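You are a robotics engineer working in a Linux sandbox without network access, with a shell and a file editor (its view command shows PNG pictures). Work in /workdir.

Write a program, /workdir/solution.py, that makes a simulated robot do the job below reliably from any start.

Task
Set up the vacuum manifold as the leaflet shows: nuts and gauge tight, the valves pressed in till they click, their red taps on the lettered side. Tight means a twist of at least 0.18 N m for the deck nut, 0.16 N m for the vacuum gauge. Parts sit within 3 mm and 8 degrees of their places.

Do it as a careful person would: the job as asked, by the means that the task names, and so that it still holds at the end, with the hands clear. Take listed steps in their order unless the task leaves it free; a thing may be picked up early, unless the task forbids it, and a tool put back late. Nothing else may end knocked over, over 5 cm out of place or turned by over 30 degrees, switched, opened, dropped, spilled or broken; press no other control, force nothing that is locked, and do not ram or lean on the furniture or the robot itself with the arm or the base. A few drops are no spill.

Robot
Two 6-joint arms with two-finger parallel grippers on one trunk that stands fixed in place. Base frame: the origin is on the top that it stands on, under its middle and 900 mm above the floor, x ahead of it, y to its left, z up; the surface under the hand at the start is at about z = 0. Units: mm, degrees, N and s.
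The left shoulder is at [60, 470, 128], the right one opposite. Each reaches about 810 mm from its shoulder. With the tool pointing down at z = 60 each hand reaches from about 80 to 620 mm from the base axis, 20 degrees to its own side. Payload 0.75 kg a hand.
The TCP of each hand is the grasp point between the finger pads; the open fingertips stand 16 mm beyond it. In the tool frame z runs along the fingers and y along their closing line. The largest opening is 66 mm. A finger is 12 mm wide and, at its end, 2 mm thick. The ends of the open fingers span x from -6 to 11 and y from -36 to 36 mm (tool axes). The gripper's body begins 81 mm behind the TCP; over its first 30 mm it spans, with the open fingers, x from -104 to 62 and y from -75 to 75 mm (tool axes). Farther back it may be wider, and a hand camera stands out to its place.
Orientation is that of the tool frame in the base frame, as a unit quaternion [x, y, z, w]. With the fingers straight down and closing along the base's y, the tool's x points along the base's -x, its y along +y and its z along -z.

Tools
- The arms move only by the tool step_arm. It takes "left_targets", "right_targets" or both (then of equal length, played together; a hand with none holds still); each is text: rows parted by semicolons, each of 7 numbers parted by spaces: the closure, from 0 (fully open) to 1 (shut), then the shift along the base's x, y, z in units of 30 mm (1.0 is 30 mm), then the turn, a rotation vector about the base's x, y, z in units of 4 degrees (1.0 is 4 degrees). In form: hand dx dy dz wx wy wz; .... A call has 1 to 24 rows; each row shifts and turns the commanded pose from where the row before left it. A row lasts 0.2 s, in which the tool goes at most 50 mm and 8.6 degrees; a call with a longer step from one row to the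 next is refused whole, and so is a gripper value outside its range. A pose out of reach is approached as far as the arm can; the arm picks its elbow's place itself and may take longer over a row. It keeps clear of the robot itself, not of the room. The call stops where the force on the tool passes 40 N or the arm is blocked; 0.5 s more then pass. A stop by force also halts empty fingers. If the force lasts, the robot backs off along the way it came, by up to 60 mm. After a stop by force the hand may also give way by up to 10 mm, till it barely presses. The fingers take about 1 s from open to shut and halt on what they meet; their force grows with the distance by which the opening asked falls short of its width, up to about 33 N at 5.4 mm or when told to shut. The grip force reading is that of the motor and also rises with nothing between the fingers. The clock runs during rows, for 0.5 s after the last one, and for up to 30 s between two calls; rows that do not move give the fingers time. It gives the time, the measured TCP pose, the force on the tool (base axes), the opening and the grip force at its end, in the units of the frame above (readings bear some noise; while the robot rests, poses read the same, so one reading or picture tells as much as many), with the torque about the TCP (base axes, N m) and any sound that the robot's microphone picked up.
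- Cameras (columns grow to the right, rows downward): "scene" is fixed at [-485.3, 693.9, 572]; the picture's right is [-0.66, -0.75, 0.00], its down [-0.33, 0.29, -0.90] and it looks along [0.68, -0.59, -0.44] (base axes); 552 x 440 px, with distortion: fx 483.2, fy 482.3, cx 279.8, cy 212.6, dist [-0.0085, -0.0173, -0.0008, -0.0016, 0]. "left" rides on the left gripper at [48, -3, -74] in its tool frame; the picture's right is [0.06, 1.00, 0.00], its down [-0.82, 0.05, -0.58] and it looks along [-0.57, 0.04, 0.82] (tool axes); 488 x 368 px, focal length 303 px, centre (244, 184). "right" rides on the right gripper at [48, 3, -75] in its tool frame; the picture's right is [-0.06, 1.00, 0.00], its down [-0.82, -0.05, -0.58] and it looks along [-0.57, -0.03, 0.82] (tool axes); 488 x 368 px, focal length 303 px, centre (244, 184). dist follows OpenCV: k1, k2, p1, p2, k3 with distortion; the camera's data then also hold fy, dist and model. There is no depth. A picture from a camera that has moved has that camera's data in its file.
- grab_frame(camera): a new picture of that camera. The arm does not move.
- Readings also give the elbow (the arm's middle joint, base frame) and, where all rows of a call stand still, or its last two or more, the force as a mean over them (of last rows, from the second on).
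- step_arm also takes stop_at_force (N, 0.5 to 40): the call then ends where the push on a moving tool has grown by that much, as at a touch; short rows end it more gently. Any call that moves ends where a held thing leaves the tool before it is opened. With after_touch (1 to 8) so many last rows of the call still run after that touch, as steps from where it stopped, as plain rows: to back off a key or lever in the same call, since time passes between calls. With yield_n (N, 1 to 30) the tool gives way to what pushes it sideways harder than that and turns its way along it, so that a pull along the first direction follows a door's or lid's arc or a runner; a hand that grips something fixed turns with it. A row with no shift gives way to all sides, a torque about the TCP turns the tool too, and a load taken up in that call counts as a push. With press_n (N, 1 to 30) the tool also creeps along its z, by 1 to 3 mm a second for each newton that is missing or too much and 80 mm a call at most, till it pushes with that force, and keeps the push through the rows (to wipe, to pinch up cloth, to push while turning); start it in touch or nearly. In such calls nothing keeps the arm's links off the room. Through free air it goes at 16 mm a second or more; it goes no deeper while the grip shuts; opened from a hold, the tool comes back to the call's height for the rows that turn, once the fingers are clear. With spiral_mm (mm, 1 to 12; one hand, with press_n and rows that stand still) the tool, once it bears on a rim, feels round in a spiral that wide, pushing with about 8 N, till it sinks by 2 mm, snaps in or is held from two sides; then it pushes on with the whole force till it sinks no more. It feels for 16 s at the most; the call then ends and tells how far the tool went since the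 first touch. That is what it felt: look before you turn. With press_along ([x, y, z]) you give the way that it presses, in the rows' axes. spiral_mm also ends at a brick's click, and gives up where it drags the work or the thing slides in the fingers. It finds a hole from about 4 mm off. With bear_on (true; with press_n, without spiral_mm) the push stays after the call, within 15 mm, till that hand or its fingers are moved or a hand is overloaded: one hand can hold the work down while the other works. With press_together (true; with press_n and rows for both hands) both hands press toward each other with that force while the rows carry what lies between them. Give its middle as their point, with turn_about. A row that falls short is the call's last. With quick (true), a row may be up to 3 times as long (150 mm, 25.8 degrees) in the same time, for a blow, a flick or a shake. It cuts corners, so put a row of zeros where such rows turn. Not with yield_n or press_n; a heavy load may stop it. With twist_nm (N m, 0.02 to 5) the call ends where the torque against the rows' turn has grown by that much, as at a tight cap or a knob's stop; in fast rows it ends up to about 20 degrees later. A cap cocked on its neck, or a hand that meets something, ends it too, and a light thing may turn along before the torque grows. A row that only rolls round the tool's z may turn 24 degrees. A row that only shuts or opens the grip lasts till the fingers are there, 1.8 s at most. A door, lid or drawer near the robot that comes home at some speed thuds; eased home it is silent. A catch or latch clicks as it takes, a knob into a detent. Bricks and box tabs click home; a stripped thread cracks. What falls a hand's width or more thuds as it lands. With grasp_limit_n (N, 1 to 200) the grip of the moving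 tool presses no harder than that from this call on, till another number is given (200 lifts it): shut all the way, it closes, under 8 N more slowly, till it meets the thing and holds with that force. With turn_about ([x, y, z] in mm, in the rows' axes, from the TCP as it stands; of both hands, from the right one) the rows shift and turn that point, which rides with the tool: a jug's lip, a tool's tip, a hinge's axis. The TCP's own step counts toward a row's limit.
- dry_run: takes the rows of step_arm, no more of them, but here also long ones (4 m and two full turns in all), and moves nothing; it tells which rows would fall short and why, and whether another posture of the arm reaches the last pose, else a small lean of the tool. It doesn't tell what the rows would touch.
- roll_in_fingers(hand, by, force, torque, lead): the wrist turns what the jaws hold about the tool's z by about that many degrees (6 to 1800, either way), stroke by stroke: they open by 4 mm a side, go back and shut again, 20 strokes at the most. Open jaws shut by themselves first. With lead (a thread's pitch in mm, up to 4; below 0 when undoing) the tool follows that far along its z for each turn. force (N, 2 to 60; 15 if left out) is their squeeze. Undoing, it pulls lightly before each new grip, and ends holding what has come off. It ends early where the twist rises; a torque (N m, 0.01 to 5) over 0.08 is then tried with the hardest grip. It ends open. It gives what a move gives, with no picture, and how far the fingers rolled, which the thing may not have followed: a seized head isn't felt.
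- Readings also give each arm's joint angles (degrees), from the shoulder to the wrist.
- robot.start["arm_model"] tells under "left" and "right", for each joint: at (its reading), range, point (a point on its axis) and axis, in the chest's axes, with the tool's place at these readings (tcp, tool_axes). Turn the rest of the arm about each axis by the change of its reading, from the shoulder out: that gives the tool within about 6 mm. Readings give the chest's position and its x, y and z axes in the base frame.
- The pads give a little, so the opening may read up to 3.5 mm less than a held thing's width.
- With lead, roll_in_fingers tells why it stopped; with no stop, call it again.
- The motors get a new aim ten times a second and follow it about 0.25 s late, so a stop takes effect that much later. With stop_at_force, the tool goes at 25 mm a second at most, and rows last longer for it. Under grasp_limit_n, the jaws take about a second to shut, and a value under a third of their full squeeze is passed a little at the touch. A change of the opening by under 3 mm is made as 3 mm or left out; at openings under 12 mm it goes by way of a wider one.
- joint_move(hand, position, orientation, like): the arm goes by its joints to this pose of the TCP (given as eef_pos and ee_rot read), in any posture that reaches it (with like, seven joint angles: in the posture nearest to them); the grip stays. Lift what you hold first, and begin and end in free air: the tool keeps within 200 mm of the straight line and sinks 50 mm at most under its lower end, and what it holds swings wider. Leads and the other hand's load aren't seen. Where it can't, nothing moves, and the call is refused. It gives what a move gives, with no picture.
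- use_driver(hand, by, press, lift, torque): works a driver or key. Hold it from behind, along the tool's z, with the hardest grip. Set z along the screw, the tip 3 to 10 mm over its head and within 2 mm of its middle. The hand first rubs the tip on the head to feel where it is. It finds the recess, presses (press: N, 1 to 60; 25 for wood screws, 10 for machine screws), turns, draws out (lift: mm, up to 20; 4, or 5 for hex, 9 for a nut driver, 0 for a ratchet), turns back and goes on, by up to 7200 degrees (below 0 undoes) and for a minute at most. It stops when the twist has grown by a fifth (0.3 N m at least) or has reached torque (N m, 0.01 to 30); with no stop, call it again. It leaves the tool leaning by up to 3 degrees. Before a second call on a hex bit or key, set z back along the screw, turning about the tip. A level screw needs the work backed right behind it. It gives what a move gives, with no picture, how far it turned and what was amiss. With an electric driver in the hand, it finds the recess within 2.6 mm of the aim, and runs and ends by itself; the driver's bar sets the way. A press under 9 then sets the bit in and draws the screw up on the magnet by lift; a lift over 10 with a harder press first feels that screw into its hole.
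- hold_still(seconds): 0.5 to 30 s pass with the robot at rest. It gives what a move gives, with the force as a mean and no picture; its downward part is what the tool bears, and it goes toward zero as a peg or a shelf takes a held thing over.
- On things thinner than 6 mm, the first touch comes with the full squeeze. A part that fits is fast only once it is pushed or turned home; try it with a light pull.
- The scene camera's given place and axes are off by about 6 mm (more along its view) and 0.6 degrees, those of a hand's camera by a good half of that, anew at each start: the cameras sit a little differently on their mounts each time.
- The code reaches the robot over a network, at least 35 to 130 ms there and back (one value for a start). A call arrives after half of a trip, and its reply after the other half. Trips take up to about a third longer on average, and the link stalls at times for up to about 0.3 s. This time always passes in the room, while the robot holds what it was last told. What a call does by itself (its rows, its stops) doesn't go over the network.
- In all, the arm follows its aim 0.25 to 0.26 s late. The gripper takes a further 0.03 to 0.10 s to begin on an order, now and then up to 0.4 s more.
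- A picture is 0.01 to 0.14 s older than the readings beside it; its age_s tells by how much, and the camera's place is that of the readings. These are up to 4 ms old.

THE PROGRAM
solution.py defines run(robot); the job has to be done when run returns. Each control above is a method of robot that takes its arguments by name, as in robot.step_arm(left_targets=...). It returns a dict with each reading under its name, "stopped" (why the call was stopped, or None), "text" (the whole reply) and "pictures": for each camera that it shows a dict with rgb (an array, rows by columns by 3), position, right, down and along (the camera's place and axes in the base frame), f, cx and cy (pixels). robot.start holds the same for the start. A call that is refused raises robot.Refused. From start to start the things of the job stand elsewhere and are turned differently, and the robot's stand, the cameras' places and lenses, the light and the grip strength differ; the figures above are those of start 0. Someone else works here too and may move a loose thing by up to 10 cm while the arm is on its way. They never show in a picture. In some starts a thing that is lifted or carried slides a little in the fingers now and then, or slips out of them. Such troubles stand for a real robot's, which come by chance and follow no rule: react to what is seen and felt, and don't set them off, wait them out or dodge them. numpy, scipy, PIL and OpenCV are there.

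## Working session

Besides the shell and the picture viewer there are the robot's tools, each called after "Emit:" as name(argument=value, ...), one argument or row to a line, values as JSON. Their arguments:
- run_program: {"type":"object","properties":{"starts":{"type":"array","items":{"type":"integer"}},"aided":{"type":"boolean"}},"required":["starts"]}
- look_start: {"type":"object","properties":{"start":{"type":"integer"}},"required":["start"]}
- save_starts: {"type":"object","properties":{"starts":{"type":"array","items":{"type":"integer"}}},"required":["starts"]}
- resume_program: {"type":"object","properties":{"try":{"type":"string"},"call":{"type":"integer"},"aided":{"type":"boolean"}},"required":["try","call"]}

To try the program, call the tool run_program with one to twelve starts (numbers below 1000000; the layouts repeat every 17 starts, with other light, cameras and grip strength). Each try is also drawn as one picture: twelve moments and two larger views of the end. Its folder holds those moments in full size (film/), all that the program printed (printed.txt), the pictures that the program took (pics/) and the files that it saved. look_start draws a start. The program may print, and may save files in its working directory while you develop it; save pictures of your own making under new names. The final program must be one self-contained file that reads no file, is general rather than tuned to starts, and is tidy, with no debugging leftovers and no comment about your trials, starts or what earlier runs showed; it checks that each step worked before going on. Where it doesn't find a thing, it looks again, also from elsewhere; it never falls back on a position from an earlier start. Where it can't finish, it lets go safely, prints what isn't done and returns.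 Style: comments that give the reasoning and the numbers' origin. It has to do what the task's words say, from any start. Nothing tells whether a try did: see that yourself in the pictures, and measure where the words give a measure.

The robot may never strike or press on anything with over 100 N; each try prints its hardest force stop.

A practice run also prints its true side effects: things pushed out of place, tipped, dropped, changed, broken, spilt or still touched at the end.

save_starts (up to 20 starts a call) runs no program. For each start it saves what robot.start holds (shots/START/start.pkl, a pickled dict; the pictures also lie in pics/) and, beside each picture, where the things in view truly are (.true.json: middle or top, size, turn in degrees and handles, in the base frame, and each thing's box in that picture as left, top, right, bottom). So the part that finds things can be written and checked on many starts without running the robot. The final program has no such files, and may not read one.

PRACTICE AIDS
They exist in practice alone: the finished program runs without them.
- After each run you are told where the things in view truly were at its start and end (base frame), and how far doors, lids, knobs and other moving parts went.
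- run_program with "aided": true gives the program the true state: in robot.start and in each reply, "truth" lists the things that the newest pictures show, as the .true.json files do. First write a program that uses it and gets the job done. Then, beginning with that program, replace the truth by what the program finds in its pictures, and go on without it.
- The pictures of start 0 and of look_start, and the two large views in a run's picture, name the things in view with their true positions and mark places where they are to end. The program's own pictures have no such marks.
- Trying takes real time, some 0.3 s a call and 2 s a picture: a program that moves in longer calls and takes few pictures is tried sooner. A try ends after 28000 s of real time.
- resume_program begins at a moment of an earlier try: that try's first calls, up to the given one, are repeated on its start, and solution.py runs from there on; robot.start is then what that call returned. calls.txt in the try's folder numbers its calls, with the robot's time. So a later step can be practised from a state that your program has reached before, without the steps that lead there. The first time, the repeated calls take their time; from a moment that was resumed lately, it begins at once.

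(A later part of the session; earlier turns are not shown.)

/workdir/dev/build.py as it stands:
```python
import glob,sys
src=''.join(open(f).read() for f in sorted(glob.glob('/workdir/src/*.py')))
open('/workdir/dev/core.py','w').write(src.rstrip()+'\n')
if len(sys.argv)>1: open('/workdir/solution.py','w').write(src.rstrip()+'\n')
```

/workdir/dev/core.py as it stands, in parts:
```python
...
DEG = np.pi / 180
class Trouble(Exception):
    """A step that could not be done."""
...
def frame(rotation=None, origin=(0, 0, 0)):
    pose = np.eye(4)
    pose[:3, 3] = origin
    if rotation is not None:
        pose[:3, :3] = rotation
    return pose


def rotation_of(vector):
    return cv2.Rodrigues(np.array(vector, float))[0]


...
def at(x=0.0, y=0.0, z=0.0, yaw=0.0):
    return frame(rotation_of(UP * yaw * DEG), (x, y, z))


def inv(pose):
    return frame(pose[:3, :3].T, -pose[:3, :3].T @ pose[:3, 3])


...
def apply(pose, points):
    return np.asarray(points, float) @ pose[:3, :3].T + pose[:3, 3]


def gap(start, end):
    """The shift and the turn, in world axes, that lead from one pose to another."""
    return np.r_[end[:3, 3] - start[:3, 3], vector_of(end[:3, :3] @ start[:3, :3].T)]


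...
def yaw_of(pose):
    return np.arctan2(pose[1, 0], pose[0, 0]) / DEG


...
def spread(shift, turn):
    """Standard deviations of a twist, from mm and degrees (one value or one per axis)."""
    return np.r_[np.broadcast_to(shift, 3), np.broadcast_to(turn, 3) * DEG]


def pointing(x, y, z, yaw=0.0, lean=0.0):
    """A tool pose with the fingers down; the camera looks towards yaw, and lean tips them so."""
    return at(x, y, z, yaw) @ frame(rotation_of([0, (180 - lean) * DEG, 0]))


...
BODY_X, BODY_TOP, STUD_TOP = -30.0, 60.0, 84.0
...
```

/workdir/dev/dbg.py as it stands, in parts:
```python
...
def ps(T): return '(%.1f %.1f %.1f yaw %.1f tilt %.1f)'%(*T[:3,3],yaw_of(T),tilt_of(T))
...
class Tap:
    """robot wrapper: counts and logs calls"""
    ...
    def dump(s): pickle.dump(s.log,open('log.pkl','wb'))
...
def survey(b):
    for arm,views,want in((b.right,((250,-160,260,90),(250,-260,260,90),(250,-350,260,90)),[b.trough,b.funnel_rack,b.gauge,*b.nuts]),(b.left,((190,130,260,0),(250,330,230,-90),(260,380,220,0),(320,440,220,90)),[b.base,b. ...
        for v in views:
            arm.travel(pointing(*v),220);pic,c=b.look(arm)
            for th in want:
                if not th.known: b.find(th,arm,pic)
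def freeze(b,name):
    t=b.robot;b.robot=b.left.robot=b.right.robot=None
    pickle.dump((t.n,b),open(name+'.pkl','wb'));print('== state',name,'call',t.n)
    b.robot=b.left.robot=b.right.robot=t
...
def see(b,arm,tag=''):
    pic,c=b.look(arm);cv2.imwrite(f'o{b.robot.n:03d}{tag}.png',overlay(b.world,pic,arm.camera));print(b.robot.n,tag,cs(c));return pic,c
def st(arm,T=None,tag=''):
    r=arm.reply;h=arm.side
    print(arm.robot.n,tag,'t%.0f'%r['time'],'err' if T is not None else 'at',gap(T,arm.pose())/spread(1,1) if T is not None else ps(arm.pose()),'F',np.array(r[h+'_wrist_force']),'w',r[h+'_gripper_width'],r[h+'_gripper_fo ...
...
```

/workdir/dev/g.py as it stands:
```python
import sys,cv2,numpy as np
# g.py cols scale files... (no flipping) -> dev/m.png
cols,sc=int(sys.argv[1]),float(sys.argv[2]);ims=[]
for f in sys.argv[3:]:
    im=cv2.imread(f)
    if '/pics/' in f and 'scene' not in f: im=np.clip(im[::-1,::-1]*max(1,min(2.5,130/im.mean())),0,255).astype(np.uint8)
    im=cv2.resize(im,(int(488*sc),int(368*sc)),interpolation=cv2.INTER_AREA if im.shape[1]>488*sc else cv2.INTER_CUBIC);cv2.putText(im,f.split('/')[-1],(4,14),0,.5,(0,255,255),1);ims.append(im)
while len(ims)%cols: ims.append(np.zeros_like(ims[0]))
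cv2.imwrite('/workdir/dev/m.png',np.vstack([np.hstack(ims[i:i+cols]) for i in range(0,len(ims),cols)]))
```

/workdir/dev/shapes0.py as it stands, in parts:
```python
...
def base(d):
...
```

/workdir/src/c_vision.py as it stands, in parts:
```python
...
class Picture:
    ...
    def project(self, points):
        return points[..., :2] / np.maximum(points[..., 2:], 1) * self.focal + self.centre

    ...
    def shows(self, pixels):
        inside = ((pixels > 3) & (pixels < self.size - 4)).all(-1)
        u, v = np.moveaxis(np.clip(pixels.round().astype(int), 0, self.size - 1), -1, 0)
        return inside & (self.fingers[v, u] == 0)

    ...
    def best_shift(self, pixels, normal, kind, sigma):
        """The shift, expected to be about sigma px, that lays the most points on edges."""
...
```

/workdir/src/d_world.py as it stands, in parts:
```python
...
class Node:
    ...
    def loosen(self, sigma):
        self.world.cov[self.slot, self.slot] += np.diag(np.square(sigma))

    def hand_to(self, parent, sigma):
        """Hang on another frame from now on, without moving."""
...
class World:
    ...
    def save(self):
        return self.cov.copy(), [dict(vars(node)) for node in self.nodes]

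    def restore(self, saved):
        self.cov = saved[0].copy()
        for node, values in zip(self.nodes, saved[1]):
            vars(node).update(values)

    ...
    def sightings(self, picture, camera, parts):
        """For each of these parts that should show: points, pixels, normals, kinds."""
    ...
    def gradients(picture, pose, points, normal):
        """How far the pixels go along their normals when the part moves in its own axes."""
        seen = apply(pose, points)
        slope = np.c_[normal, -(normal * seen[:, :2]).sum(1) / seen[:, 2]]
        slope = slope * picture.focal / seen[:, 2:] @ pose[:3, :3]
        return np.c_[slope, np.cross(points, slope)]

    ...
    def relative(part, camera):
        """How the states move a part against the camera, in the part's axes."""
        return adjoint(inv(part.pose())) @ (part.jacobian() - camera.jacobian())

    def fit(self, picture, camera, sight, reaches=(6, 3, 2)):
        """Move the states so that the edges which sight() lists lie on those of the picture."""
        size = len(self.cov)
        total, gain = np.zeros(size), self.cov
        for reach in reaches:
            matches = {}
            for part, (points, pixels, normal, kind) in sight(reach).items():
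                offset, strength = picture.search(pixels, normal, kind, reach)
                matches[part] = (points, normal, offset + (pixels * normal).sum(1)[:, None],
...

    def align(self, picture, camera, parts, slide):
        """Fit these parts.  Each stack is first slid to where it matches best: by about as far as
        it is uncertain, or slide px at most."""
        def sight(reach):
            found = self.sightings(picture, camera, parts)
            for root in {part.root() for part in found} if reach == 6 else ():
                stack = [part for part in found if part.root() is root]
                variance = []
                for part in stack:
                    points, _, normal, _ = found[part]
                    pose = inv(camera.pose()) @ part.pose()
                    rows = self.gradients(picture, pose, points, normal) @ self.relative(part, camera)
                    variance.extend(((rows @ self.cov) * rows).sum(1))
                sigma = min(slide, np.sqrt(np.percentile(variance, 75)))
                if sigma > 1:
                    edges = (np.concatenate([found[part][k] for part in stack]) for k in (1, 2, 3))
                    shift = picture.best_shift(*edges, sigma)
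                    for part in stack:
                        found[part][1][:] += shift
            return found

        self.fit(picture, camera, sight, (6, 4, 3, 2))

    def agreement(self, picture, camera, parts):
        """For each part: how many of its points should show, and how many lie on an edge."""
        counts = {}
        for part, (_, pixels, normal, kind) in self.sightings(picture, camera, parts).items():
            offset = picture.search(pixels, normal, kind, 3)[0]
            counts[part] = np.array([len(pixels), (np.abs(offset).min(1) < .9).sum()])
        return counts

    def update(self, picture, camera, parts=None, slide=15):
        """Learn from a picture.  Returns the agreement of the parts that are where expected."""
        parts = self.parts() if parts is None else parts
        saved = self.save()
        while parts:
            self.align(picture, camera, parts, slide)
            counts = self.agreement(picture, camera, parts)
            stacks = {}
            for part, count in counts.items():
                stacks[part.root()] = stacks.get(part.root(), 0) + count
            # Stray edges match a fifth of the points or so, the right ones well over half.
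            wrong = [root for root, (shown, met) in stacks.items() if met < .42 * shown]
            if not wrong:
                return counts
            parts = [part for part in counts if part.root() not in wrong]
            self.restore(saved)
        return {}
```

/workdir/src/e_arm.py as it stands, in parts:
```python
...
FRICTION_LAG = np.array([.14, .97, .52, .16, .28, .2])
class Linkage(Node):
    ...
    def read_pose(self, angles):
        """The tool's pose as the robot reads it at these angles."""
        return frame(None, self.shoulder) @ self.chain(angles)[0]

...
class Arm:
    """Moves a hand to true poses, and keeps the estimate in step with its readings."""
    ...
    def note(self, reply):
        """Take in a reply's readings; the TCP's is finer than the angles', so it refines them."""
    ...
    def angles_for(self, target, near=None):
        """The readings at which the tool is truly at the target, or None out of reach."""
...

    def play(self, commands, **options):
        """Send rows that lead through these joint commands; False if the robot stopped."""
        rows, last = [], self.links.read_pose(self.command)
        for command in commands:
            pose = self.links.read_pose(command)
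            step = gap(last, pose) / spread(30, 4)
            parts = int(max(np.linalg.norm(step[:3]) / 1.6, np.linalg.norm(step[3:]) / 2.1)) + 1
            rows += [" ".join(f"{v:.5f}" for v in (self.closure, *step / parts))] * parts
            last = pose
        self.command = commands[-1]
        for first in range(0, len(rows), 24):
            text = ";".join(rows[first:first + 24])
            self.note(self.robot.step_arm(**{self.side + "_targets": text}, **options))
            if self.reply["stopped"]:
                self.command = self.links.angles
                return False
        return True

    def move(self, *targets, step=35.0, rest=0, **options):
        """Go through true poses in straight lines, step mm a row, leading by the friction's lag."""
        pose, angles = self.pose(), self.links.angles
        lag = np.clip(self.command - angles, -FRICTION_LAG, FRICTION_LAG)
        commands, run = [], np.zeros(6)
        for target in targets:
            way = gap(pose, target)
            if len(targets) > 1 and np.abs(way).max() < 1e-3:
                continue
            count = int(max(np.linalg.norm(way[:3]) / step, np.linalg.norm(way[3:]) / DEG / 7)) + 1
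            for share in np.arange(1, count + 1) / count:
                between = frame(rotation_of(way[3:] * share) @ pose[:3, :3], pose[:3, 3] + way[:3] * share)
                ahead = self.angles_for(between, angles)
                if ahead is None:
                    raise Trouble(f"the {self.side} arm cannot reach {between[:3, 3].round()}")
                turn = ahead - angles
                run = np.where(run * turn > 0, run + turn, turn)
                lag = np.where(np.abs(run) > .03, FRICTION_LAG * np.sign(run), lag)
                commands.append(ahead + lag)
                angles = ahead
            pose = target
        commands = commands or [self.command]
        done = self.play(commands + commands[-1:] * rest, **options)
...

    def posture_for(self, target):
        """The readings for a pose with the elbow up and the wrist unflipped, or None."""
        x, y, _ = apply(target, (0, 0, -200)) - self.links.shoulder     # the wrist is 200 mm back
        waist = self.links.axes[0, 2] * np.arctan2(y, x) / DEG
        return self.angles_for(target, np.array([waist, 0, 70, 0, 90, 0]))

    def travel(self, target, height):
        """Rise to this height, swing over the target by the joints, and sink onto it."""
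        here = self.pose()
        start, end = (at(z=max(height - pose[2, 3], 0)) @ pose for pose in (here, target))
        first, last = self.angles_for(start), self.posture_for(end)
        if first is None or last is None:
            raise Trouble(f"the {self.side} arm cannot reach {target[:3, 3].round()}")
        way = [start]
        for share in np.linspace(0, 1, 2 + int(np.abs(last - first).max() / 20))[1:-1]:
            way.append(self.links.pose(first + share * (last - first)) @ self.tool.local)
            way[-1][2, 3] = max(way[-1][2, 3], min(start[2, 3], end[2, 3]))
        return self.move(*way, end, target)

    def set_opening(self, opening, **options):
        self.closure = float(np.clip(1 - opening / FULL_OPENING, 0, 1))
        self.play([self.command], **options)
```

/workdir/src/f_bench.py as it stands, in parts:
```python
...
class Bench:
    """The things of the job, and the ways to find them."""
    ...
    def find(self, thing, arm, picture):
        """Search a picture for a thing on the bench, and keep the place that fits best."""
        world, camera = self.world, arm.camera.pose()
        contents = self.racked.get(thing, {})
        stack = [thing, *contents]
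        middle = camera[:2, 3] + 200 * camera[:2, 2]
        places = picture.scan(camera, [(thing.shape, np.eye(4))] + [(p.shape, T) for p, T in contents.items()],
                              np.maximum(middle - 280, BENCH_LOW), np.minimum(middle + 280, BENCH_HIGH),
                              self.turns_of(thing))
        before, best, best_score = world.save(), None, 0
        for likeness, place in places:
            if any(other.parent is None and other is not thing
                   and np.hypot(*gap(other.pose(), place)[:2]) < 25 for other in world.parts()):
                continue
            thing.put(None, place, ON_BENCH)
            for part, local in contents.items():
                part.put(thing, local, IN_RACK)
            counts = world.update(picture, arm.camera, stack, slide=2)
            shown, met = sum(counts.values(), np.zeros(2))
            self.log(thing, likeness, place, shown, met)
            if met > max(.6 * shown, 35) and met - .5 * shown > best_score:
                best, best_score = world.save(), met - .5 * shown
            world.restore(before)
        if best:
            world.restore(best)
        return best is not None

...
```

View /workdir/dev/m.png

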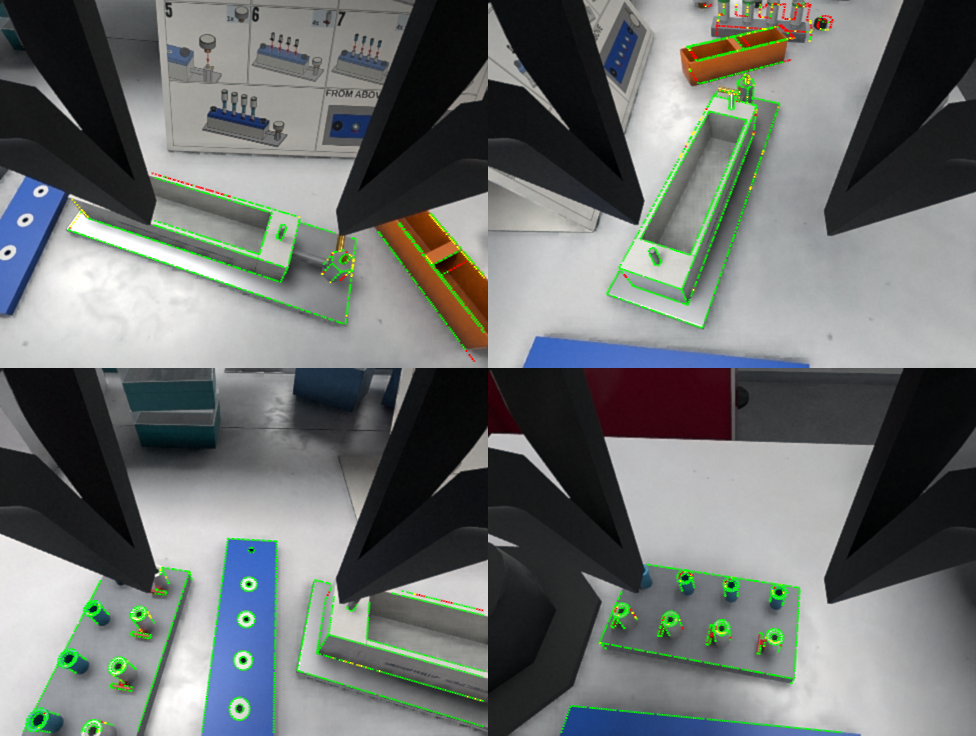

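```bash
cd /workdir && python - <<'E'
s=open('src/d_world.py').read()
a=s.index('    def align(self');z=s.index('    def agreement(self')
s=s[:a]+'''    def doubt(self, picture, camera, sightings):
        """How uncertain it is, in px, where these edges lie."""
        variance = []
        for part, (points, _, normal, _) in sightings.items():
            pose = inv(camera.pose()) @ part.pose()
            rows = self.gradients(picture, pose, points, normal) @ self.relative(part, camera)
            variance.extend(((rows @ self.cov) * rows).sum(1))
        return np.sqrt(np.percentile(variance, 85))

    def match(self, picture, camera, stack, doubt):
        """Fit a stack of parts, after sliding it to where it matches best.

        Returns the parts' agreement; if that is poor, nothing is learnt and None is returned.
        """
        def sight(reach):
            found = self.sightings(picture, camera, stack)
            if found and reach == 5 and doubt > 1:
                edges = (np.concatenate([seen[k] for seen in found.values()]) for k in (1, 2, 3))
                shift = picture.best_shift(*edges, doubt)
                for seen in found.values():
                    seen[1][:] += shift
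            return found

        saved = self.save()
        self.fit(picture, camera, sight, (5, 4, 3, 2))
        counts = self.agreement(picture, camera, stack)
        shown, met = sum(counts.values(), np.zeros(2))
        # Stray edges meet a quarter of the points or so, the right ones well over half.
        if met > .5 * shown:
            return counts
        self.restore(saved)
        return None

'''+s[z:s.index('    def update(self')]+'''    def update(self, picture, camera):
        """Learn from a picture, stack by stack; returns the agreement of the parts that fit."""
        stacks, counts = {}, {}
        for part, seen in self.sightings(picture, camera, self.parts()).items():
            stacks.setdefault(part.root(), {})[part] = seen
        sizes = {root: sum(len(seen[0]) for seen in stack.values()) for root, stack in stacks.items()}
        for root in sorted(stacks, key=sizes.get, reverse=True):
            doubt = self.doubt(picture, camera, stacks[root])
            seen = apply(inv(camera.pose()) @ root.pose(), root.shape.rows[:, :3])
            share = picture.shows(picture.project(seen)).mean()
            # A glimpse of a thing can fit in a wrong place, so it only counts where well foreseen.
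            if sizes[root] >= 30 and doubt < (20 if share > .6 else 8):
                counts.update(self.match(picture, camera, list(stacks[root]), doubt) or {})
        return counts


'''
s=s.replace("def fit(self, picture, camera, sight, reaches=(6, 3, 2)):","def fit(self, picture, camera, sight, reaches):")
open('src/d_world.py','w').write(s)
s=open('src/f_bench.py').read()
s=s.replace("counts = world.update(picture, arm.camera, stack, slide=2)","counts = world.match(picture, arm.camera, stack, 2) or {}")
open('src/f_bench.py','w').write(s)
s=open('src/e_arm.py').read()
a=s.index('    def play(self');z=s.index('    def posture_for')
s=s[:a]+'''    def play(self, commands, **options):
        """Send rows that lead through these joint commands; False if a wanted stop ended them."""
        rows, last = [], self.links.read_pose(self.command)
        for command in commands:
            pose = self.links.read_pose(command)
            step = gap(last, pose) / spread(30, 4)
            parts = int(max(np.linalg.norm(step[:3]) / 1.6, np.linalg.norm(step[3:]) / 2.1)) + 1
            rows += [" ".join(f"{v:.5f}" for v in (self.closure, *step / parts))] * parts
            last = pose
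        self.command = commands[-1]
        for first in range(0, len(rows), 24):
            text = ";".join(rows[first:first + 24])
            self.note(self.robot.step_arm(**{self.side + "_targets": text}, **options))
            if self.reply["stopped"]:
                self.command = self.links.angles
                if not options:
                    raise Trouble(f"the {self.side} arm was {self.reply['stopped']}")
                return False
        return True

    def follow(self, path, **options):
        """Go through these joint angles, each command leading its joint by the friction's lag."""
        angles = self.links.angles
        lag = np.clip(self.command - angles, -FRICTION_LAG, FRICTION_LAG)
        commands, run, moved = [], np.zeros(6), np.zeros(6, bool)
        for ahead in path:
            turn = ahead - angles
            run = np.where(run * turn >= 0, run + turn, turn)
            moved |= np.abs(run) > .05
            lag = np.where(np.abs(run) > .05, FRICTION_LAG * np.sign(run), lag)
            commands.append(ahead + lag)
            angles = ahead
        done = self.play(commands, **options)
        if done:
            # A joint that has slid trails its command by the lag.  Taking the command from that
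            # makes the next move undo whatever this one missed, as by sagging.
            self.command = np.where(moved, self.links.angles + lag, self.command)
        return done

    def line(self, targets, step):
        """Joint angles along straight lines through true poses, at most step mm apart."""
        pose, path = self.pose(), [self.links.angles]
        for target in targets:
            way = gap(pose, target)
            rows = max(np.linalg.norm(way[:3]) / step, np.linalg.norm(way[3:]) / DEG / 7)
            for share in np.linspace(0, 1, int(rows + .99) + 1)[1:]:
                between = frame(rotation_of(way[3:] * share) @ pose[:3, :3], pose[:3, 3] + way[:3] * share)
                path.append(self.angles_for(between, path[-1]))
                if path[-1] is None:
                    raise Trouble(f"the {self.side} arm cannot reach {between[:3, 3].round()}")
            pose = target
        return path[1:] or path

    def move(self, *targets, step=35.0, **options):
        return self.follow(self.line(targets, step), **options)

    def settle(self, target, tolerance=.4, point=(0, 0, 15), tries=4):
        """Bring a point of the tool exactly to where the target pose has it.

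        Tiny steps only make the joints stick and jump.  So each try backs off and slides in again,
        from the side from which a descent goes on.
        """
        goal = self.angles_for(target)
        above = self.angles_for(at(z=5) @ target)
        if goal is None or above is None:
            raise Trouble(f"the {self.side} arm cannot reach {target[:3, 3].round()}")
        back = above - goal
        back = np.where(np.abs(back) > .05, np.sign(back), 1) * np.maximum(np.abs(back), .45)
        for _ in range(tries):
            self.follow([goal + back * share for share in (1, 1, .5, 0)])
            miss = apply(self.pose(), point) - apply(target, point)
            self.trace(miss, target)
            if np.hypot(*miss[:2]) < tolerance and abs(miss[2]) < 1 + tolerance:
                return True
        return False

    def trace(self, *args):
        pass

'''+s[z:]
s=s.replace("return self.move(*way, end, target)","self.move(*way, end, target)")
open('src/e_arm.py','w').write(s)
E
cat >> dev/dbg.py <<'E'
def _trace(s,miss,T): print('      settle',miss,(s.links.angles-s.angles_for(T)))
E
python dev/build.py
cat > solution.py <<'E'
import sys; sys.path.insert(0,'/workdir/dev')
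from dbg import *
import dbg
Arm.trace=dbg._trace
def run(robot):
    t=Tap(robot);b=Bench(t);R=b.right;L=b.left
    try:
        survey(b);R.travel(pointing(300,-380,220,30),200);freeze(b,'s0')
        tr=b.trough
        x,y=tr.pose()[:2,3];yaw=yaw_of(tr.pose())-90
        L.travel(pointing(x,y+70,130,yaw,25),200);pic,c=see(b,L);b.find(tr,L,pic)
        G=lambda dz:tr.pose()@pointing(0,0,34+dz,-90,20)@at(-2.4,0,-15)
        L.set_opening(36);L.move(G(40));see(b,L);L.settle(G(18));see(b,L)
        L.move(G(0),step=8);st(L,G(0));L.set_opening(0);st(L,G(0));tr.hand_to(L.tool,spread(1,1));see(b,L);print(ps(tr.pose()))
        L.move(at(z=40)@L.pose(),step=15);tr.loosen(spread(1,3));see(b,L);print(ps(tr.pose()))
        P=lambda z:b.base.pose()@at(BODY_X,0,z,180)@inv(tr.local)
        L.travel(P(85),160);tr.loosen(spread(1,3));see(b,L);print(ps(tr.pose()))
        L.settle(P(66));see(b,L);L.settle(P(65));freeze(b,'s1')
        L.move(P(30),step=8);st(L,P(30));see(b,L)
        L.move(P(8),step=5,stop_at_force=10);st(L,P(8));see(b,L);print(ps(tr.pose()))
        L.set_opening(24);tr.hand_to(b.base,spread(2,2));L.move(at(z=50)@L.pose(),step=15);see(b,L);print(ps(tr.local));freeze(b,'s2')
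        d=b.deck;G=lambda dz:d.pose()@pointing(0,0,2.5+dz,0)@at(-2.4,0,-17)
        L.set_opening(66);L.travel(G(70),180);see(b,L);L.settle(G(16));see(b,L);L.settle(G(14))
        L.move(G(0),step=7);st(L,G(0));L.set_opening(0);st(L,G(0));d.hand_to(L.tool,spread(1,1));see(b,L);print(ps(d.pose()))
        L.move(at(z=40)@L.pose(),step=15);d.loosen(spread(1,3));see(b,L);print(ps(d.pose()),ps(d.local))
        P=lambda z:b.base.pose()@at(BODY_X,0,z,0)@inv(d.local)
        L.travel(P(120),150);d.loosen(spread(.3,1));see(b,L);print(ps(d.local))
        L.settle(P(90));see(b,L);L.settle(P(88));see(b,L);print(ps(d.local));freeze(b,'s3')
        L.move(P(72),step=3,stop_at_force=10);st(L,P(72));see(b,L);print(ps(inv(b.base.pose())@d.pose()))
    finally: t.dump()
E
```

```text
(no output)
```

Emit:
run_program(
  starts=[0],
)

```text
start 0: the program ran to its end; ended at 111 s after 76 calls; force stops 0; side effects: vm deck is still touched; picture: runs/010_start0/film.png
truly, at the start (base frame, mm): manifold base middle [272.0, 159.0, 42.0], turned -104.0 degrees; waste trough middle [259.0, -90.0, 22.0], turned 28.0 degrees; manifold deck middle [290.0, 379.0, 6.0], turned -1.0 degrees; spin column middle [211.0, 528.0, 26.0], turned -97.0 degrees; column funnel middle [152.0, -205.0, 34.0], turned -92.0 degrees; spin column middle [255.0, 522.0, 26.0], turned -97.0 degrees; column funnel middle [197.0, -206.0, 34.0], turned -92.0 degrees; spin column middle [300.0, 517.0, 26.0], turned -97.0 degrees; column funnel middle [242.0, -207.0, 34.0], turned -92.0 degrees; spin column middle [345.0, 512.0, 26.0], turned -97.0 degrees; column funnel middle [287.0, -209.0, 34.0], turned -92.0 degrees; deck nut middle [96.0, -242.0, 8.0], turned -82.0 degrees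; deck nut middle [226.0, -322.0, 8.0], turned -101.0 degrees; vacuum gauge middle [342.0, -308.0, 18.0], turned -58.0 degrees; luer valve middle [202.0, 483.0, 29.0], turned -97.0 degrees; luer valve middle [247.0, 478.0, 29.0], turned -97.0 degrees
truly, at the end (base frame, mm): manifold base middle [272.0, 159.0, 42.0], turned -104.0 degrees; waste trough middle [280.0, 189.0, 36.0], turned 76.0 degrees; manifold deck middle [278.0, 190.0, 90.0], turned -104.0 degrees; spin column middle [211.0, 528.0, 26.0], turned -97.0 degrees; column funnel middle [152.0, -205.0, 34.0], turned -92.0 degrees; spin column middle [255.0, 522.0, 26.0], turned -97.0 degrees; column funnel middle [197.0, -206.0, 34.0], turned -92.0 degrees; spin column middle [300.0, 517.0, 26.0], turned -97.0 degrees; column funnel middle [242.0, -207.0, 34.0], turned -92.0 degrees; spin column middle [345.0, 512.0, 26.0], turned -97.0 degrees; column funnel middle [287.0, -209.0, 34.0], turned -92.0 degrees; deck nut middle [96.0, -242.0, 8.0], turned -82.0 degrees; deck nut middle [226.0, -322.0, 8.0], turned -101.0 degrees; vacuum gauge middle [342.0, -308.0, 18.0], turned -58.0 degrees; luer valve middle [202.0, 483.0, 29.0], turned -97.0 degrees; luer valve middle [247.0, 478.0, 29.0], turned -97.0 degrees
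0.25 -0.   -0.1   0.06]
      settle [-0.47  0.16  1.  ] [ 0.06 -0.1  -0.11  0.07  0.3  -0.14]
== state s1 call 40
41  t69 err [ 0.36  1.09 -1.17  0.25 -0.12  0.15] F [-0.3 -1.8  3.1] w 11.0 33.0  
42  manifold base:169/170
43  t71 err [ 0.62  0.25  5.44 -0.47 -0.41  0.08] F [-1.2  0.2  1.9] w 11.0 33.3 stopped in row 5 (left hand): the force on the tool changed by as much as was asked; the commanded pose now lies on the row's line, as far along as the tool got 
44  manifold base:194/211
(289.7 186.1 13.9 yaw 75.9 tilt 0.9)
47  
(-29.6 0.6 14.0 yaw -179.9 tilt 0.8)
== state s2 call 47
50  deck:358/358 valve rack:46/46 valve 2:17/21 valve 3:131/142 manifold base:115/147
      settle [ 2.3  -0.23 -0.37] [-0.39  0.34 -0.3   0.4  -0.2  -0.65]
      settle [ 0.95 -0.94  0.84] [ 0.19  0.33 -0.58 -0.11  0.63  0.25]
      settle [-0.79  1.62 -1.51] [-0.28 -0.02  0.4   0.01 -0.42 -0.45]
      settle [ 0.27 -1.19  0.92] [ 0.17 -0.04 -0.19  0.08  0.2   0.35]
55  deck:381/381 manifold base:46/68
      settle [-0.69  0.54  1.41] [-0.12 -0.5   0.22  0.11  0.05 -0.39]
      settle [ 0.29  0.52 -0.17] [-0.12  0.15 -0.13 -0.02  0.15  0.21]
      settle [-0.21  1.05 -0.17] [-0.05 -0.02  0.07 -0.24  0.03 -0.29]
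      settle [ 0.7  -1.19 -1.16] [ 0.22  0.33 -0.09 -0.06 -0.28  0.41]
60  t92 err [ 0.12 -0.25  1.11  0.15 -0.06  0.08] F [ 0.5 -0.1  4.3] w 65.6 0.0  
61  t94 err [-0.47 -0.14  0.19  0.17  0.    0.07] F [1.  0.3 4.9] w 57.6 32.9  
62  deck:368/378
(299.3 378.2 -0.5 yaw -1.7 tilt 0.3)
64  deck:365/376 manifold base:68/110 valve rack:32/32 valve 3:35/57
(301.0 378.9 40.3 yaw -2.1 tilt 0.5) (2.3 -0.0 20.4 yaw -180.0 tilt 0.2)
66  deck:366/378
(2.3 -0.0 20.5 yaw -180.0 tilt 0.2)
      settle [-2.05 -0.5  -0.53] [0.19 0.01 0.1  0.2  0.09 0.27]
      settle [ 0.89 -0.83 -0.88] [ 0.12  0.21 -0.09 -0.29 -0.21  0.07]
      settle [-2.89  1.37  0.3 ] [ 0.22 -0.58  0.7   0.01 -0.22  0.17]
      settle [ 0.35 -1.1   0.59] [ 0.01  0.11 -0.27  0.11  0.1  -0.03]
71  deck:367/378
      settle [ 2.01 -0.53 -1.1 ] [-0.44  0.36 -0.26  0.45 -0.12 -0.14]
      settle [ 0.09  0.25 -0.27] [ 0.05 -0.03  0.09 -0.15 -0.09 -0.45]
74  deck:368/379
(2.3 -0.0 20.5 yaw -180.0 tilt 0.2)
== state s3 call 74
75  t111 err [-1.78  1.05 12.22  0.11  0.12  0.25] F [-3.2  2.4 -3.2] w 57.6 32.9 stopped in row 4 (left hand): the force on the tool changed by as much as was asked; the commanded pose now lies on the row's line, as far along as the tool got 
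76  deck:370/379
(-30.6 -2.0 84.2 yaw 0.3 tilt 0.2)
```

```bash
cd /workdir && D=runs/010_start0; head -40 $D/printed.txt; ls $D | tr '\n' ' '; python dev/g.py 3 1.25 $(ls $D/o0*.png | sed -n '4p;6p;7p;8p;9p;10p;14p;15p;18p')
```

```text
== state s0 call 15
18  waste trough:414/506 funnel rack:76/77 funnel 1:7/7 funnel 4:65/87 gauge:82/91
21  waste trough:378/458 funnel rack:79/79 funnel 2:6/14 funnel 4:61/80 gauge:71/89
      settle [-2.8   1.82 -1.39] [ 0.14 -0.42  0.99  0.16 -0.4   0.25]
      settle [ 1.11 -0.05  0.74] [-0.09 -0.07  0.03 -0.04 -0.13 -0.15]
      settle [-1.53 -0.73  0.22] [ 0.23 -0.04  0.07 -0.24 -0.11  0.45]
      settle [ 0.87  1.2  -0.83] [-0.1  -0.03  0.19 -0.05 -0.    0.15]
26  waste trough:357/418 funnel rack:58/58 funnel 4:76/92 gauge:62/89
27  t51 err [ 0.53  0.72 -0.04  0.   -0.02 -0.07] F [ 1.1 -3.3  3.6] w 36.0 0.1  
28  t53 err [ 0.21  0.81 -2.29  0.21 -0.12 -0.12] F [0.5 4.4 4.1] w 11.0 33.3  
29  waste trough:208/244 gauge:34/41
(268.2 -92.0 0.1 yaw 28.0 tilt 0.2)
31  gauge:30/37
(267.6 -91.0 31.4 yaw 27.8 tilt 1.1)
33  manifold base:44/61
(288.2 183.9 100.4 yaw 76.2 tilt 1.2)
      settle [-0.63  0.55  0.67] [-0.05 -0.22  0.09  0.22  0.07 -0.13]
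      settle [ 0.02 -0.16  0.57] [-0.05 -0.13  0.04  0.11 -0.12 -0.23]
36  manifold base:161/171
      settle [-0.44 -0.21 -0.35] [ 0.18  0.06  0.03 -0.22  0.03  0.46]
      settle [ 0.69  0.89 -0.73] [-0.16  0.05  0.09 -0.04 -0.08 -0.24]
      settle [ 0.7  -1.55 -0.18] [ 0.02  0.26 -0.25 -0.   -0.1   0.06]
      settle [-0.47  0.16  1.  ] [ 0.06 -0.1  -0.11  0.07  0.3  -0.14]
== state s1 call 40
41  t69 err [ 0.36  1.09 -1.17  0.25 -0.12  0.15] F [-0.3 -1.8  3.1] w 11.0 33.0  
42  manifold base:169/170
43  t71 err [ 0.62  0.25  5.44 -0.47 -0.41  0.08] F [-1.2  0.2  1.9] w 11.0 33.3 stopped in row 5 (left hand): the force on the tool changed by as much as was asked; the commanded pose now lies on the row's line, as far along as the tool got 
44  manifold base:194/211
(289.7 186.1 13.9 yaw 75.9 tilt 0.9)
47  
(-29.6 0.6 14.0 yaw -179.9 tilt 0.8)
== state s2 call 47
50  deck:358/358 valve rack:46/46 valve 2:17/21 valve 3:131/142 manifold base:115/147
      settle [ 2.3  -0.23 -0.37] [-0.39  0.34 -0.3   0.4  -0.2  -0.65]
      settle [ 0.95 -0.94  0.84] [ 0.19  0.33 -0.58 -0.11  0.63  0.25]
      settle [-0.79  1.62 -1.51] [-0.28 -0.02  0.4   0.01 -0.42 -0.45]
      settle [ 0.27 -1.19  0.92] [ 0.17 -0.04 -0.19  0.08  0.2   0.35]
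55  deck:381/381 manifold base:46/68
      settle [-0.69  0.54  1.41] [-0.12 -0.5   0.22  0.11  0.05 -0.39]
      settle [ 0.29  0.52 -0.17] [-0.12  0.15 -0.13 -0.02  0.15  0.21]
calls.txt film film.png log.pkl o018.png o021.png o026.png o029.png o031.png o033.png o036.png o042.png o044.png o047.png o050.png o055.png o062.png o064.png o066.png o071.png o074.png o076.png pics printed.txt s0.pkl s1.pkl s2.pkl s3.pkl solution.py 
```

View /workdir/dev/m.png

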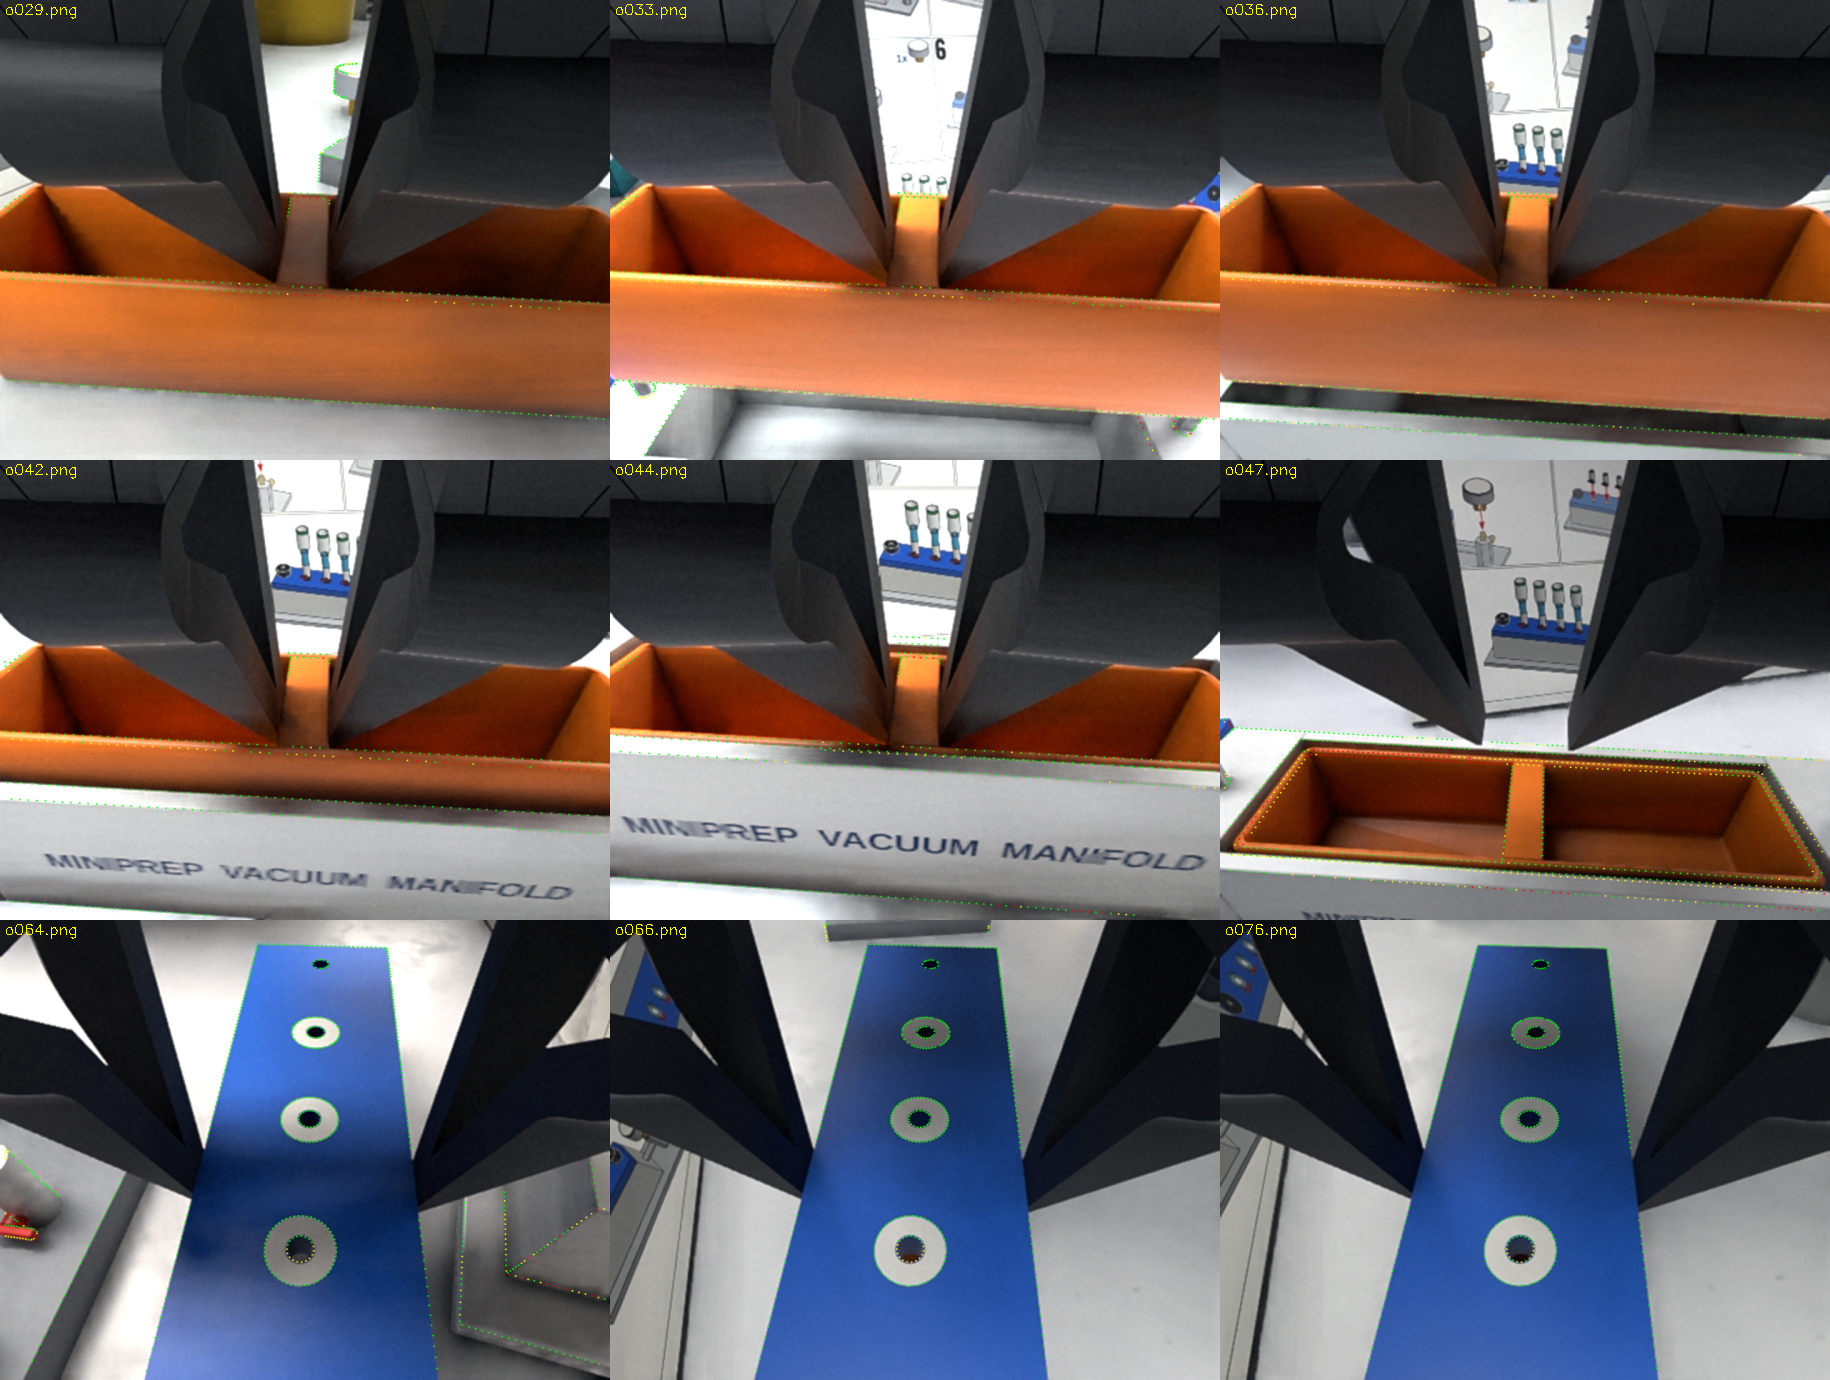

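```bash
cd /workdir && cat runs/007_start1/printed.txt runs/007_start2/printed.txt; sed -n 1,60p runs/006_start1/printed.txt | cut -c1-170; tail -25 runs/006_start1/solution.py
```

```text
fast lag [ 0.04  1.46 -1.09  0.3   0.17  0.04] sd [0.06 0.08 0.09 0.11 0.13 0.18] tip sd [0.38 0.2  0.23] creep [ 0.06  0.11 -0.11  0.03  0.09 -0.  ]
mid lag [ 0.11  1.39 -1.04  0.23  0.21  0.18] sd [0.11 0.13 0.18 0.13 0.13 0.18] tip sd [0.56 0.44 0.28] creep [-0.01  0.06 -0.09  0.09  0.07 -0.  ]
slow lag [ 0.08  1.45 -1.08  0.29  0.08 -0.01] sd [0.09 0.04 0.07 0.07 0.13 0.18] tip sd [0.32 0.5  0.27] creep [ 0.03  0.01 -0.03 -0.04 -0.02  0.  ]
pad lag [ 0.09  1.43 -0.99  0.25  0.05 -0.05] sd [0.08 0.12 0.2  0.12 0.16 0.18] tip sd [0.51 0.54 0.35] creep [ 0.01 -0.01 -0.03  0.01 -0.01 -0.  ]
neg lag [-0.18 -0.54 -0.05 -0.02 -0.43 -0.33] sd [0.05 0.05 0.12 0.16 0.15 0.15] tip sd [0.32 0.18 0.65] creep [-0.01 -0.03  0.03 -0.   -0.02 -0.  ]
dith lag [ 0.01  0.46 -0.68  0.15 -0.17 -0.15] sd [0.06 0.12 0.23 0.08 0.11 0.11] tip sd [0.3  0.79 0.75] creep [-0.   -0.01 -0.02 -0.   -0.01 -0.  ]
dith2 lag [-0.04  0.66 -0.73  0.07 -0.09 -0.22] sd [0.08 0.11 0.09 0.08 0.1  0.11] tip sd [0.58 0.66 0.54] creep [ 0.01 -0.   -0.01  0.   -0.01 -0.  ]
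down 1 [-1.04  2.89  4.29] [0.27 0.29 1.12] [ 0.03  0.89 -0.28  0.11 -0.37 -0.08] [0.03 0.07 0.15 0.03 0.13 0.05]
down 2 [-1.53  3.36  3.51] [0.44 0.18 0.41] [ 0.03  0.87 -0.41  0.06 -0.39 -0.05] [0.06 0.09 0.08 0.01 0.13 0.06]
down 4 [-1.53  3.03  5.25] [0.43 0.19 0.31] [ 0.    1.06 -0.32  0.06 -0.4  -0.11] [0.06 0.06 0.07 0.01 0.07 0.09]
down 8 [-1.88  2.97  4.49] [0.49 0.38 0.49] [-0.04  0.99 -0.37  0.04 -0.38 -0.13] [0.08 0.1  0.05 0.01 0.08 0.09]
fast lag [-0.05  1.49 -1.14  0.4   0.22 -0.06] sd [0.08 0.06 0.05 0.08 0.05 0.17] tip sd [0.24 0.33 0.34] creep [-0.02  0.05 -0.08  0.09  0.04  0.  ]
mid lag [-0.01  1.41 -1.03  0.37  0.05 -0.11] sd [0.08 0.06 0.1  0.06 0.14 0.13] tip sd [0.37 0.16 0.25] creep [ 0.    0.03 -0.06  0.    0.01  0.1 ]
slow lag [ 0.06  1.48 -1.08  0.3   0.12  0.13] sd [0.07 0.08 0.08 0.11 0.05 0.1 ] tip sd [0.21 0.29 0.19] creep [ 0.02  0.04 -0.09  0.01  0.04  0.  ]
pad lag [ 0.06  1.51 -1.08  0.21  0.13  0.01] sd [0.02 0.08 0.1  0.04 0.12 0.15] tip sd [0.09 0.28 0.25] creep [-0.   -0.   -0.02 -0.   -0.01 -0.  ]
neg lag [-0.14 -0.38  0.09 -0.06 -0.53 -0.41] sd [0.09 0.13 0.14 0.17 0.13 0.15] tip sd [0.2  0.36 0.3 ] creep [-0.   -0.01  0.03 -0.    0.02  0.  ]
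dith lag [ 0.07  0.6  -0.6   0.14 -0.26 -0.  ] sd [0.04 0.09 0.16 0.04 0.11 0.11] tip sd [0.37 0.39 0.28] creep [-0.   -0.   -0.02 -0.   -0.01 -0.  ]
dith2 lag [-0.02  0.72 -0.77  0.22 -0.14 -0.12] sd [0.04 0.06 0.06 0.12 0.07 0.12] tip sd [0.45 0.31 0.18] creep [-0.01 -0.02  0.04 -0.   -0.03 -0.  ]
down 1 [-1.56  3.24  5.15] [0.19 0.29 0.47] [ 0.02  0.97 -0.22  0.06 -0.61  0.14] [0.03 0.07 0.07 0.01 0.07 0.03]
down 2 [-1.68  3.22  4.48] [0.35 0.22 0.77] [ 0.01  0.95 -0.33  0.05 -0.48  0.  ] [0.05 0.08 0.06 0.01 0.03 0.09]
down 4 [-1.77  3.02  5.99] [0.2  0.21 0.5 ] [-0.02  1.16 -0.3   0.05 -0.46 -0.15] [0.04 0.07 0.06 0.02 0.06 0.1 ]
down 8 [-1.68  3.23  5.47] [0.29 0.32 0.59] [ 0.01  1.11 -0.33  0.04 -0.45 -0.24] [0.05 0.09 0.06 0.01 0.01 0.09]
0.15 1 0 dq [ 0.12 -0.1   0.49  0.01 -0.41  0.2 ] c-q [ 0.02 -0.27 -0.56  0.08  0.15 -0.01]
0.3 1 0 dq [ 0.25 -0.01  0.03 -0.02  0.06  0.3 ] c-q [-0.08 -0.11 -0.44  0.25  0.24 -0.16]
0.45 1 0 dq [0.01 0.01 0.03 0.31 0.21 0.  ] c-q [ 0.06  0.02 -0.32  0.1   0.18 -0.01]
0.6 1 0 dq [ 0.23 -0.05  0.12  0.01  0.04  0.2 ] c-q [-0.02  0.22 -0.29  0.23  0.29 -0.06]
0.75 1 0 dq [ 0.03 -0.03  0.17  0.31  0.24 -0.  ] c-q [ 0.1   0.4  -0.31  0.07  0.2   0.09]
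0.9 1 0 dq [ 0.28  0.02  0.13 -0.01  0.21  0.3 ] c-q [-0.03  0.54 -0.29  0.23  0.14 -0.06]
1.05 1 0 dq [ 0.11 -0.    0.15  0.31  0.07  0.1 ] c-q [ 0.01  0.69 -0.29  0.07  0.22 -0.01]
1.2 1 0 dq [ 0.28 -0.02  0.19 -0.11  0.17  0.2 ] c-q [-0.12  0.86 -0.33  0.33  0.2  -0.06]
1.35 1 0 dq [0.22 0.02 0.02 0.01 0.19 0.1 ] c-q [-0.19  0.99 -0.21  0.47  0.16 -0.01]
1.5 1 0 dq [-0.    0.02  0.19  0.4  -0.02  0.2 ] c-q [-0.03  1.12 -0.25  0.22  0.32 -0.06]
1.65 1 0 dq [0.21 0.02 0.12 0.   0.2  0.2 ] c-q [-0.09  1.25 -0.22  0.37  0.27 -0.11]
1.8 1 0 dq [0.06 0.09 0.09 0.38 0.3  0.1 ] c-q [-0.01  1.31 -0.16  0.14  0.12 -0.06]
1.65 1 0 dq [ 0.02  0.23  0.01  0.01  0.19 -0.  ] c-q [-0.18  0.93 -0.32 -0.02 -0.22 -0.21]
1.5 1 0 dq [-0.15 -0.   -0.02 -0.03 -0.01 -0.1 ] c-q [-0.18  0.79 -0.46 -0.14 -0.36 -0.26]
1.35 1 0 dq [-0.13  0.04 -0.03 -0.06 -0.24 -0.1 ] c-q [-0.19  0.59 -0.57 -0.23 -0.27 -0.31]
1.2 1 0 dq [-0.15 -0.06 -0.   -0.22 -0.37 -0.1 ] c-q [-0.2   0.5  -0.72 -0.16 -0.05 -0.36]
1.05 1 0 dq [-0.21  0.03 -0.02 -0.1  -0.06 -0.1 ] c-q [-0.14  0.32 -0.85 -0.2  -0.14 -0.41]
0.9 1 0 dq [-0.12 -0.03 -0.11 -0.21 -0.09 -0.6 ] c-q [-0.17  0.21 -0.89 -0.14 -0.2   0.04]
0.75 1 0 dq [-0.09  0.02 -0.08 -0.29 -0.2  -0.  ] c-q [-0.23  0.04 -0.96  0.   -0.15 -0.11]
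0.6 1 0 dq [-0.18 -0.09 -0.06 -0.19 -0.05 -0.1 ] c-q [-0.2  -0.03 -1.05  0.04 -0.25 -0.16]
0.45 1 0 dq [-0.11  0.   -0.16 -0.21 -0.17  0.  ] c-q [-0.24 -0.18 -1.04  0.1  -0.23 -0.31]
0.3 1 0 dq [-0.08 -0.02 -0.3  -0.19 -0.09 -0.  ] c-q [-0.31 -0.31 -0.89  0.14 -0.29 -0.46]
0.15 1 0 dq [-0.15 -0.02 -0.38 -0.13 -0.07  0.  ] c-q [-0.3  -0.44 -0.66  0.12 -0.36 -0.61]
-0.0 1 0 dq [-0.17 -0.01 -0.05 -0.19 -0.22 -0.1 ] c-q [-0.28 -0.58 -0.76  0.15 -0.29 -0.66]
-0.15 1 0 dq [-0.21 -0.04 -0.15 -0.15 -0.1  -0.7 ] c-q [-0.23 -0.68 -0.76  0.15 -0.34 -0.11]
-0.3 1 0 dq [-0.17 -0.09 -0.06 -0.14 -0.35 -0.1 ] c-q [-0.21 -0.74 -0.84  0.14 -0.14 -0.16]
-0.45 1 0 dq [-0.19 -0.02 -0.37  0.    0.03 -0.1 ] c-q [-0.17 -0.87 -0.62 -0.02 -0.32 -0.21]
-0.6 1 0 dq [-0.   -0.54 -0.02 -0.4  -0.49  0.1 ] c-q [-0.32 -0.48 -0.75  0.23  0.02 -0.46]
-0.75 1 0 dq [-0.17 -0.01 -0.26  0.01  0.03 -0.2 ] c-q [-0.29 -0.63 -0.64  0.07 -0.16 -0.41]
-0.9 1 0 dq [-0.25  0.01 -0.12 -0.13 -0.02 -0.1 ] c-q [-0.2  -0.78 -0.67  0.05 -0.29 -0.46]
-1.05 1 0 dq [-0.13 -0.19 -0.08 -0.21 -0.39 -0.2 ] c-q [-0.22 -0.74 -0.74  0.11 -0.05 -0.41]
-1.2 1 0 dq [-0.21 -0.1  -0.21 -0.   -0.01 -0.3 ] c-q [-0.16 -0.79 -0.67 -0.04 -0.19 -0.26]
Traceback (most recent call last):
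  File "solution.py", line 22, in run
    for s,n in[(3,1),(.3,1),(.5,1),(1,1),(2,1),(-3,1),(-1,1),(-2,1),(-2,4),(4,4),(1,4),(-4,8),(4,8),(-4,2),(4,2)]: d+=s;to(d,n)
                                                                                                                        ~~^^^^^
  File "solution.py", line 17, in to
    T=K.fk(qs+d);g.go(h,T[:3,3],Rot.from_matrix(T[:3,:3]),n=n,pad=pad,quiet=True);q=rd(g.r)
                 ~~~~^^^^^^^^^^^^^^^^^^^^^^^^^^^^^^^^^^^^^^^^^^^^^^^^^^^^^^^^^^^^
  File "/workdir/dev/lib0.py", line 20, in go
    r=s.robot.step_arm(**{hand+'_targets':';'.join(rows[i:i+24])},**kw)
Refused: row 1 steps farther than a row can; nothing moved
import sys; sys.path.insert(0,'/workdir/dev')
from lib0 import *
import kin0
from kin0 import Kin,JJ,tool
def run(robot):
    g=Rig(robot);h='left';K=Kin(robot.start['arm_model'][h])
    def rd(r):
        q0=np.array(r[h+'_joint angles'])[JJ]
        def res(q):
            F,A,P=K.fk(q,True);return np.r_[(q-q0)/.03,(F[:3,3]-r[h+'_eef_pos'])/.03]
        return kin0.least_squares(res,q0).x
    g.go('right',[280,-250,220],R(),quiet=True)
    g.go(h,[250,150,150],R(),pad=2,quiet=True)
    qc=K.ik(kin0.pose(R().as_matrix(),[250,150,150]),rd(g.r));qs=qc.copy();last=rd(g.r)
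    def to(d,n=1,pad=0):
        nonlocal last
        T=K.fk(qs+d);g.go(h,T[:3,3],Rot.from_matrix(T[:3,:3]),n=n,pad=pad,quiet=True);q=rd(g.r)
        print(round(d,2),n,pad,'dq',(q-last).round(2),'c-q',(qs+d-q).round(2));last=q
    d=0
    for i in range(12): d+=.15;to(d)
    for i in range(20): d-=.15;to(d)
    for s,n in[(3,1),(.3,1),(.5,1),(1,1),(2,1),(-3,1),(-1,1),(-2,1),(-2,4),(4,4),(1,4),(-4,8),(4,8),(-4,2),(4,2)]: d+=s;to(d,n)
    to(d);to(d);to(d,1,10)
```

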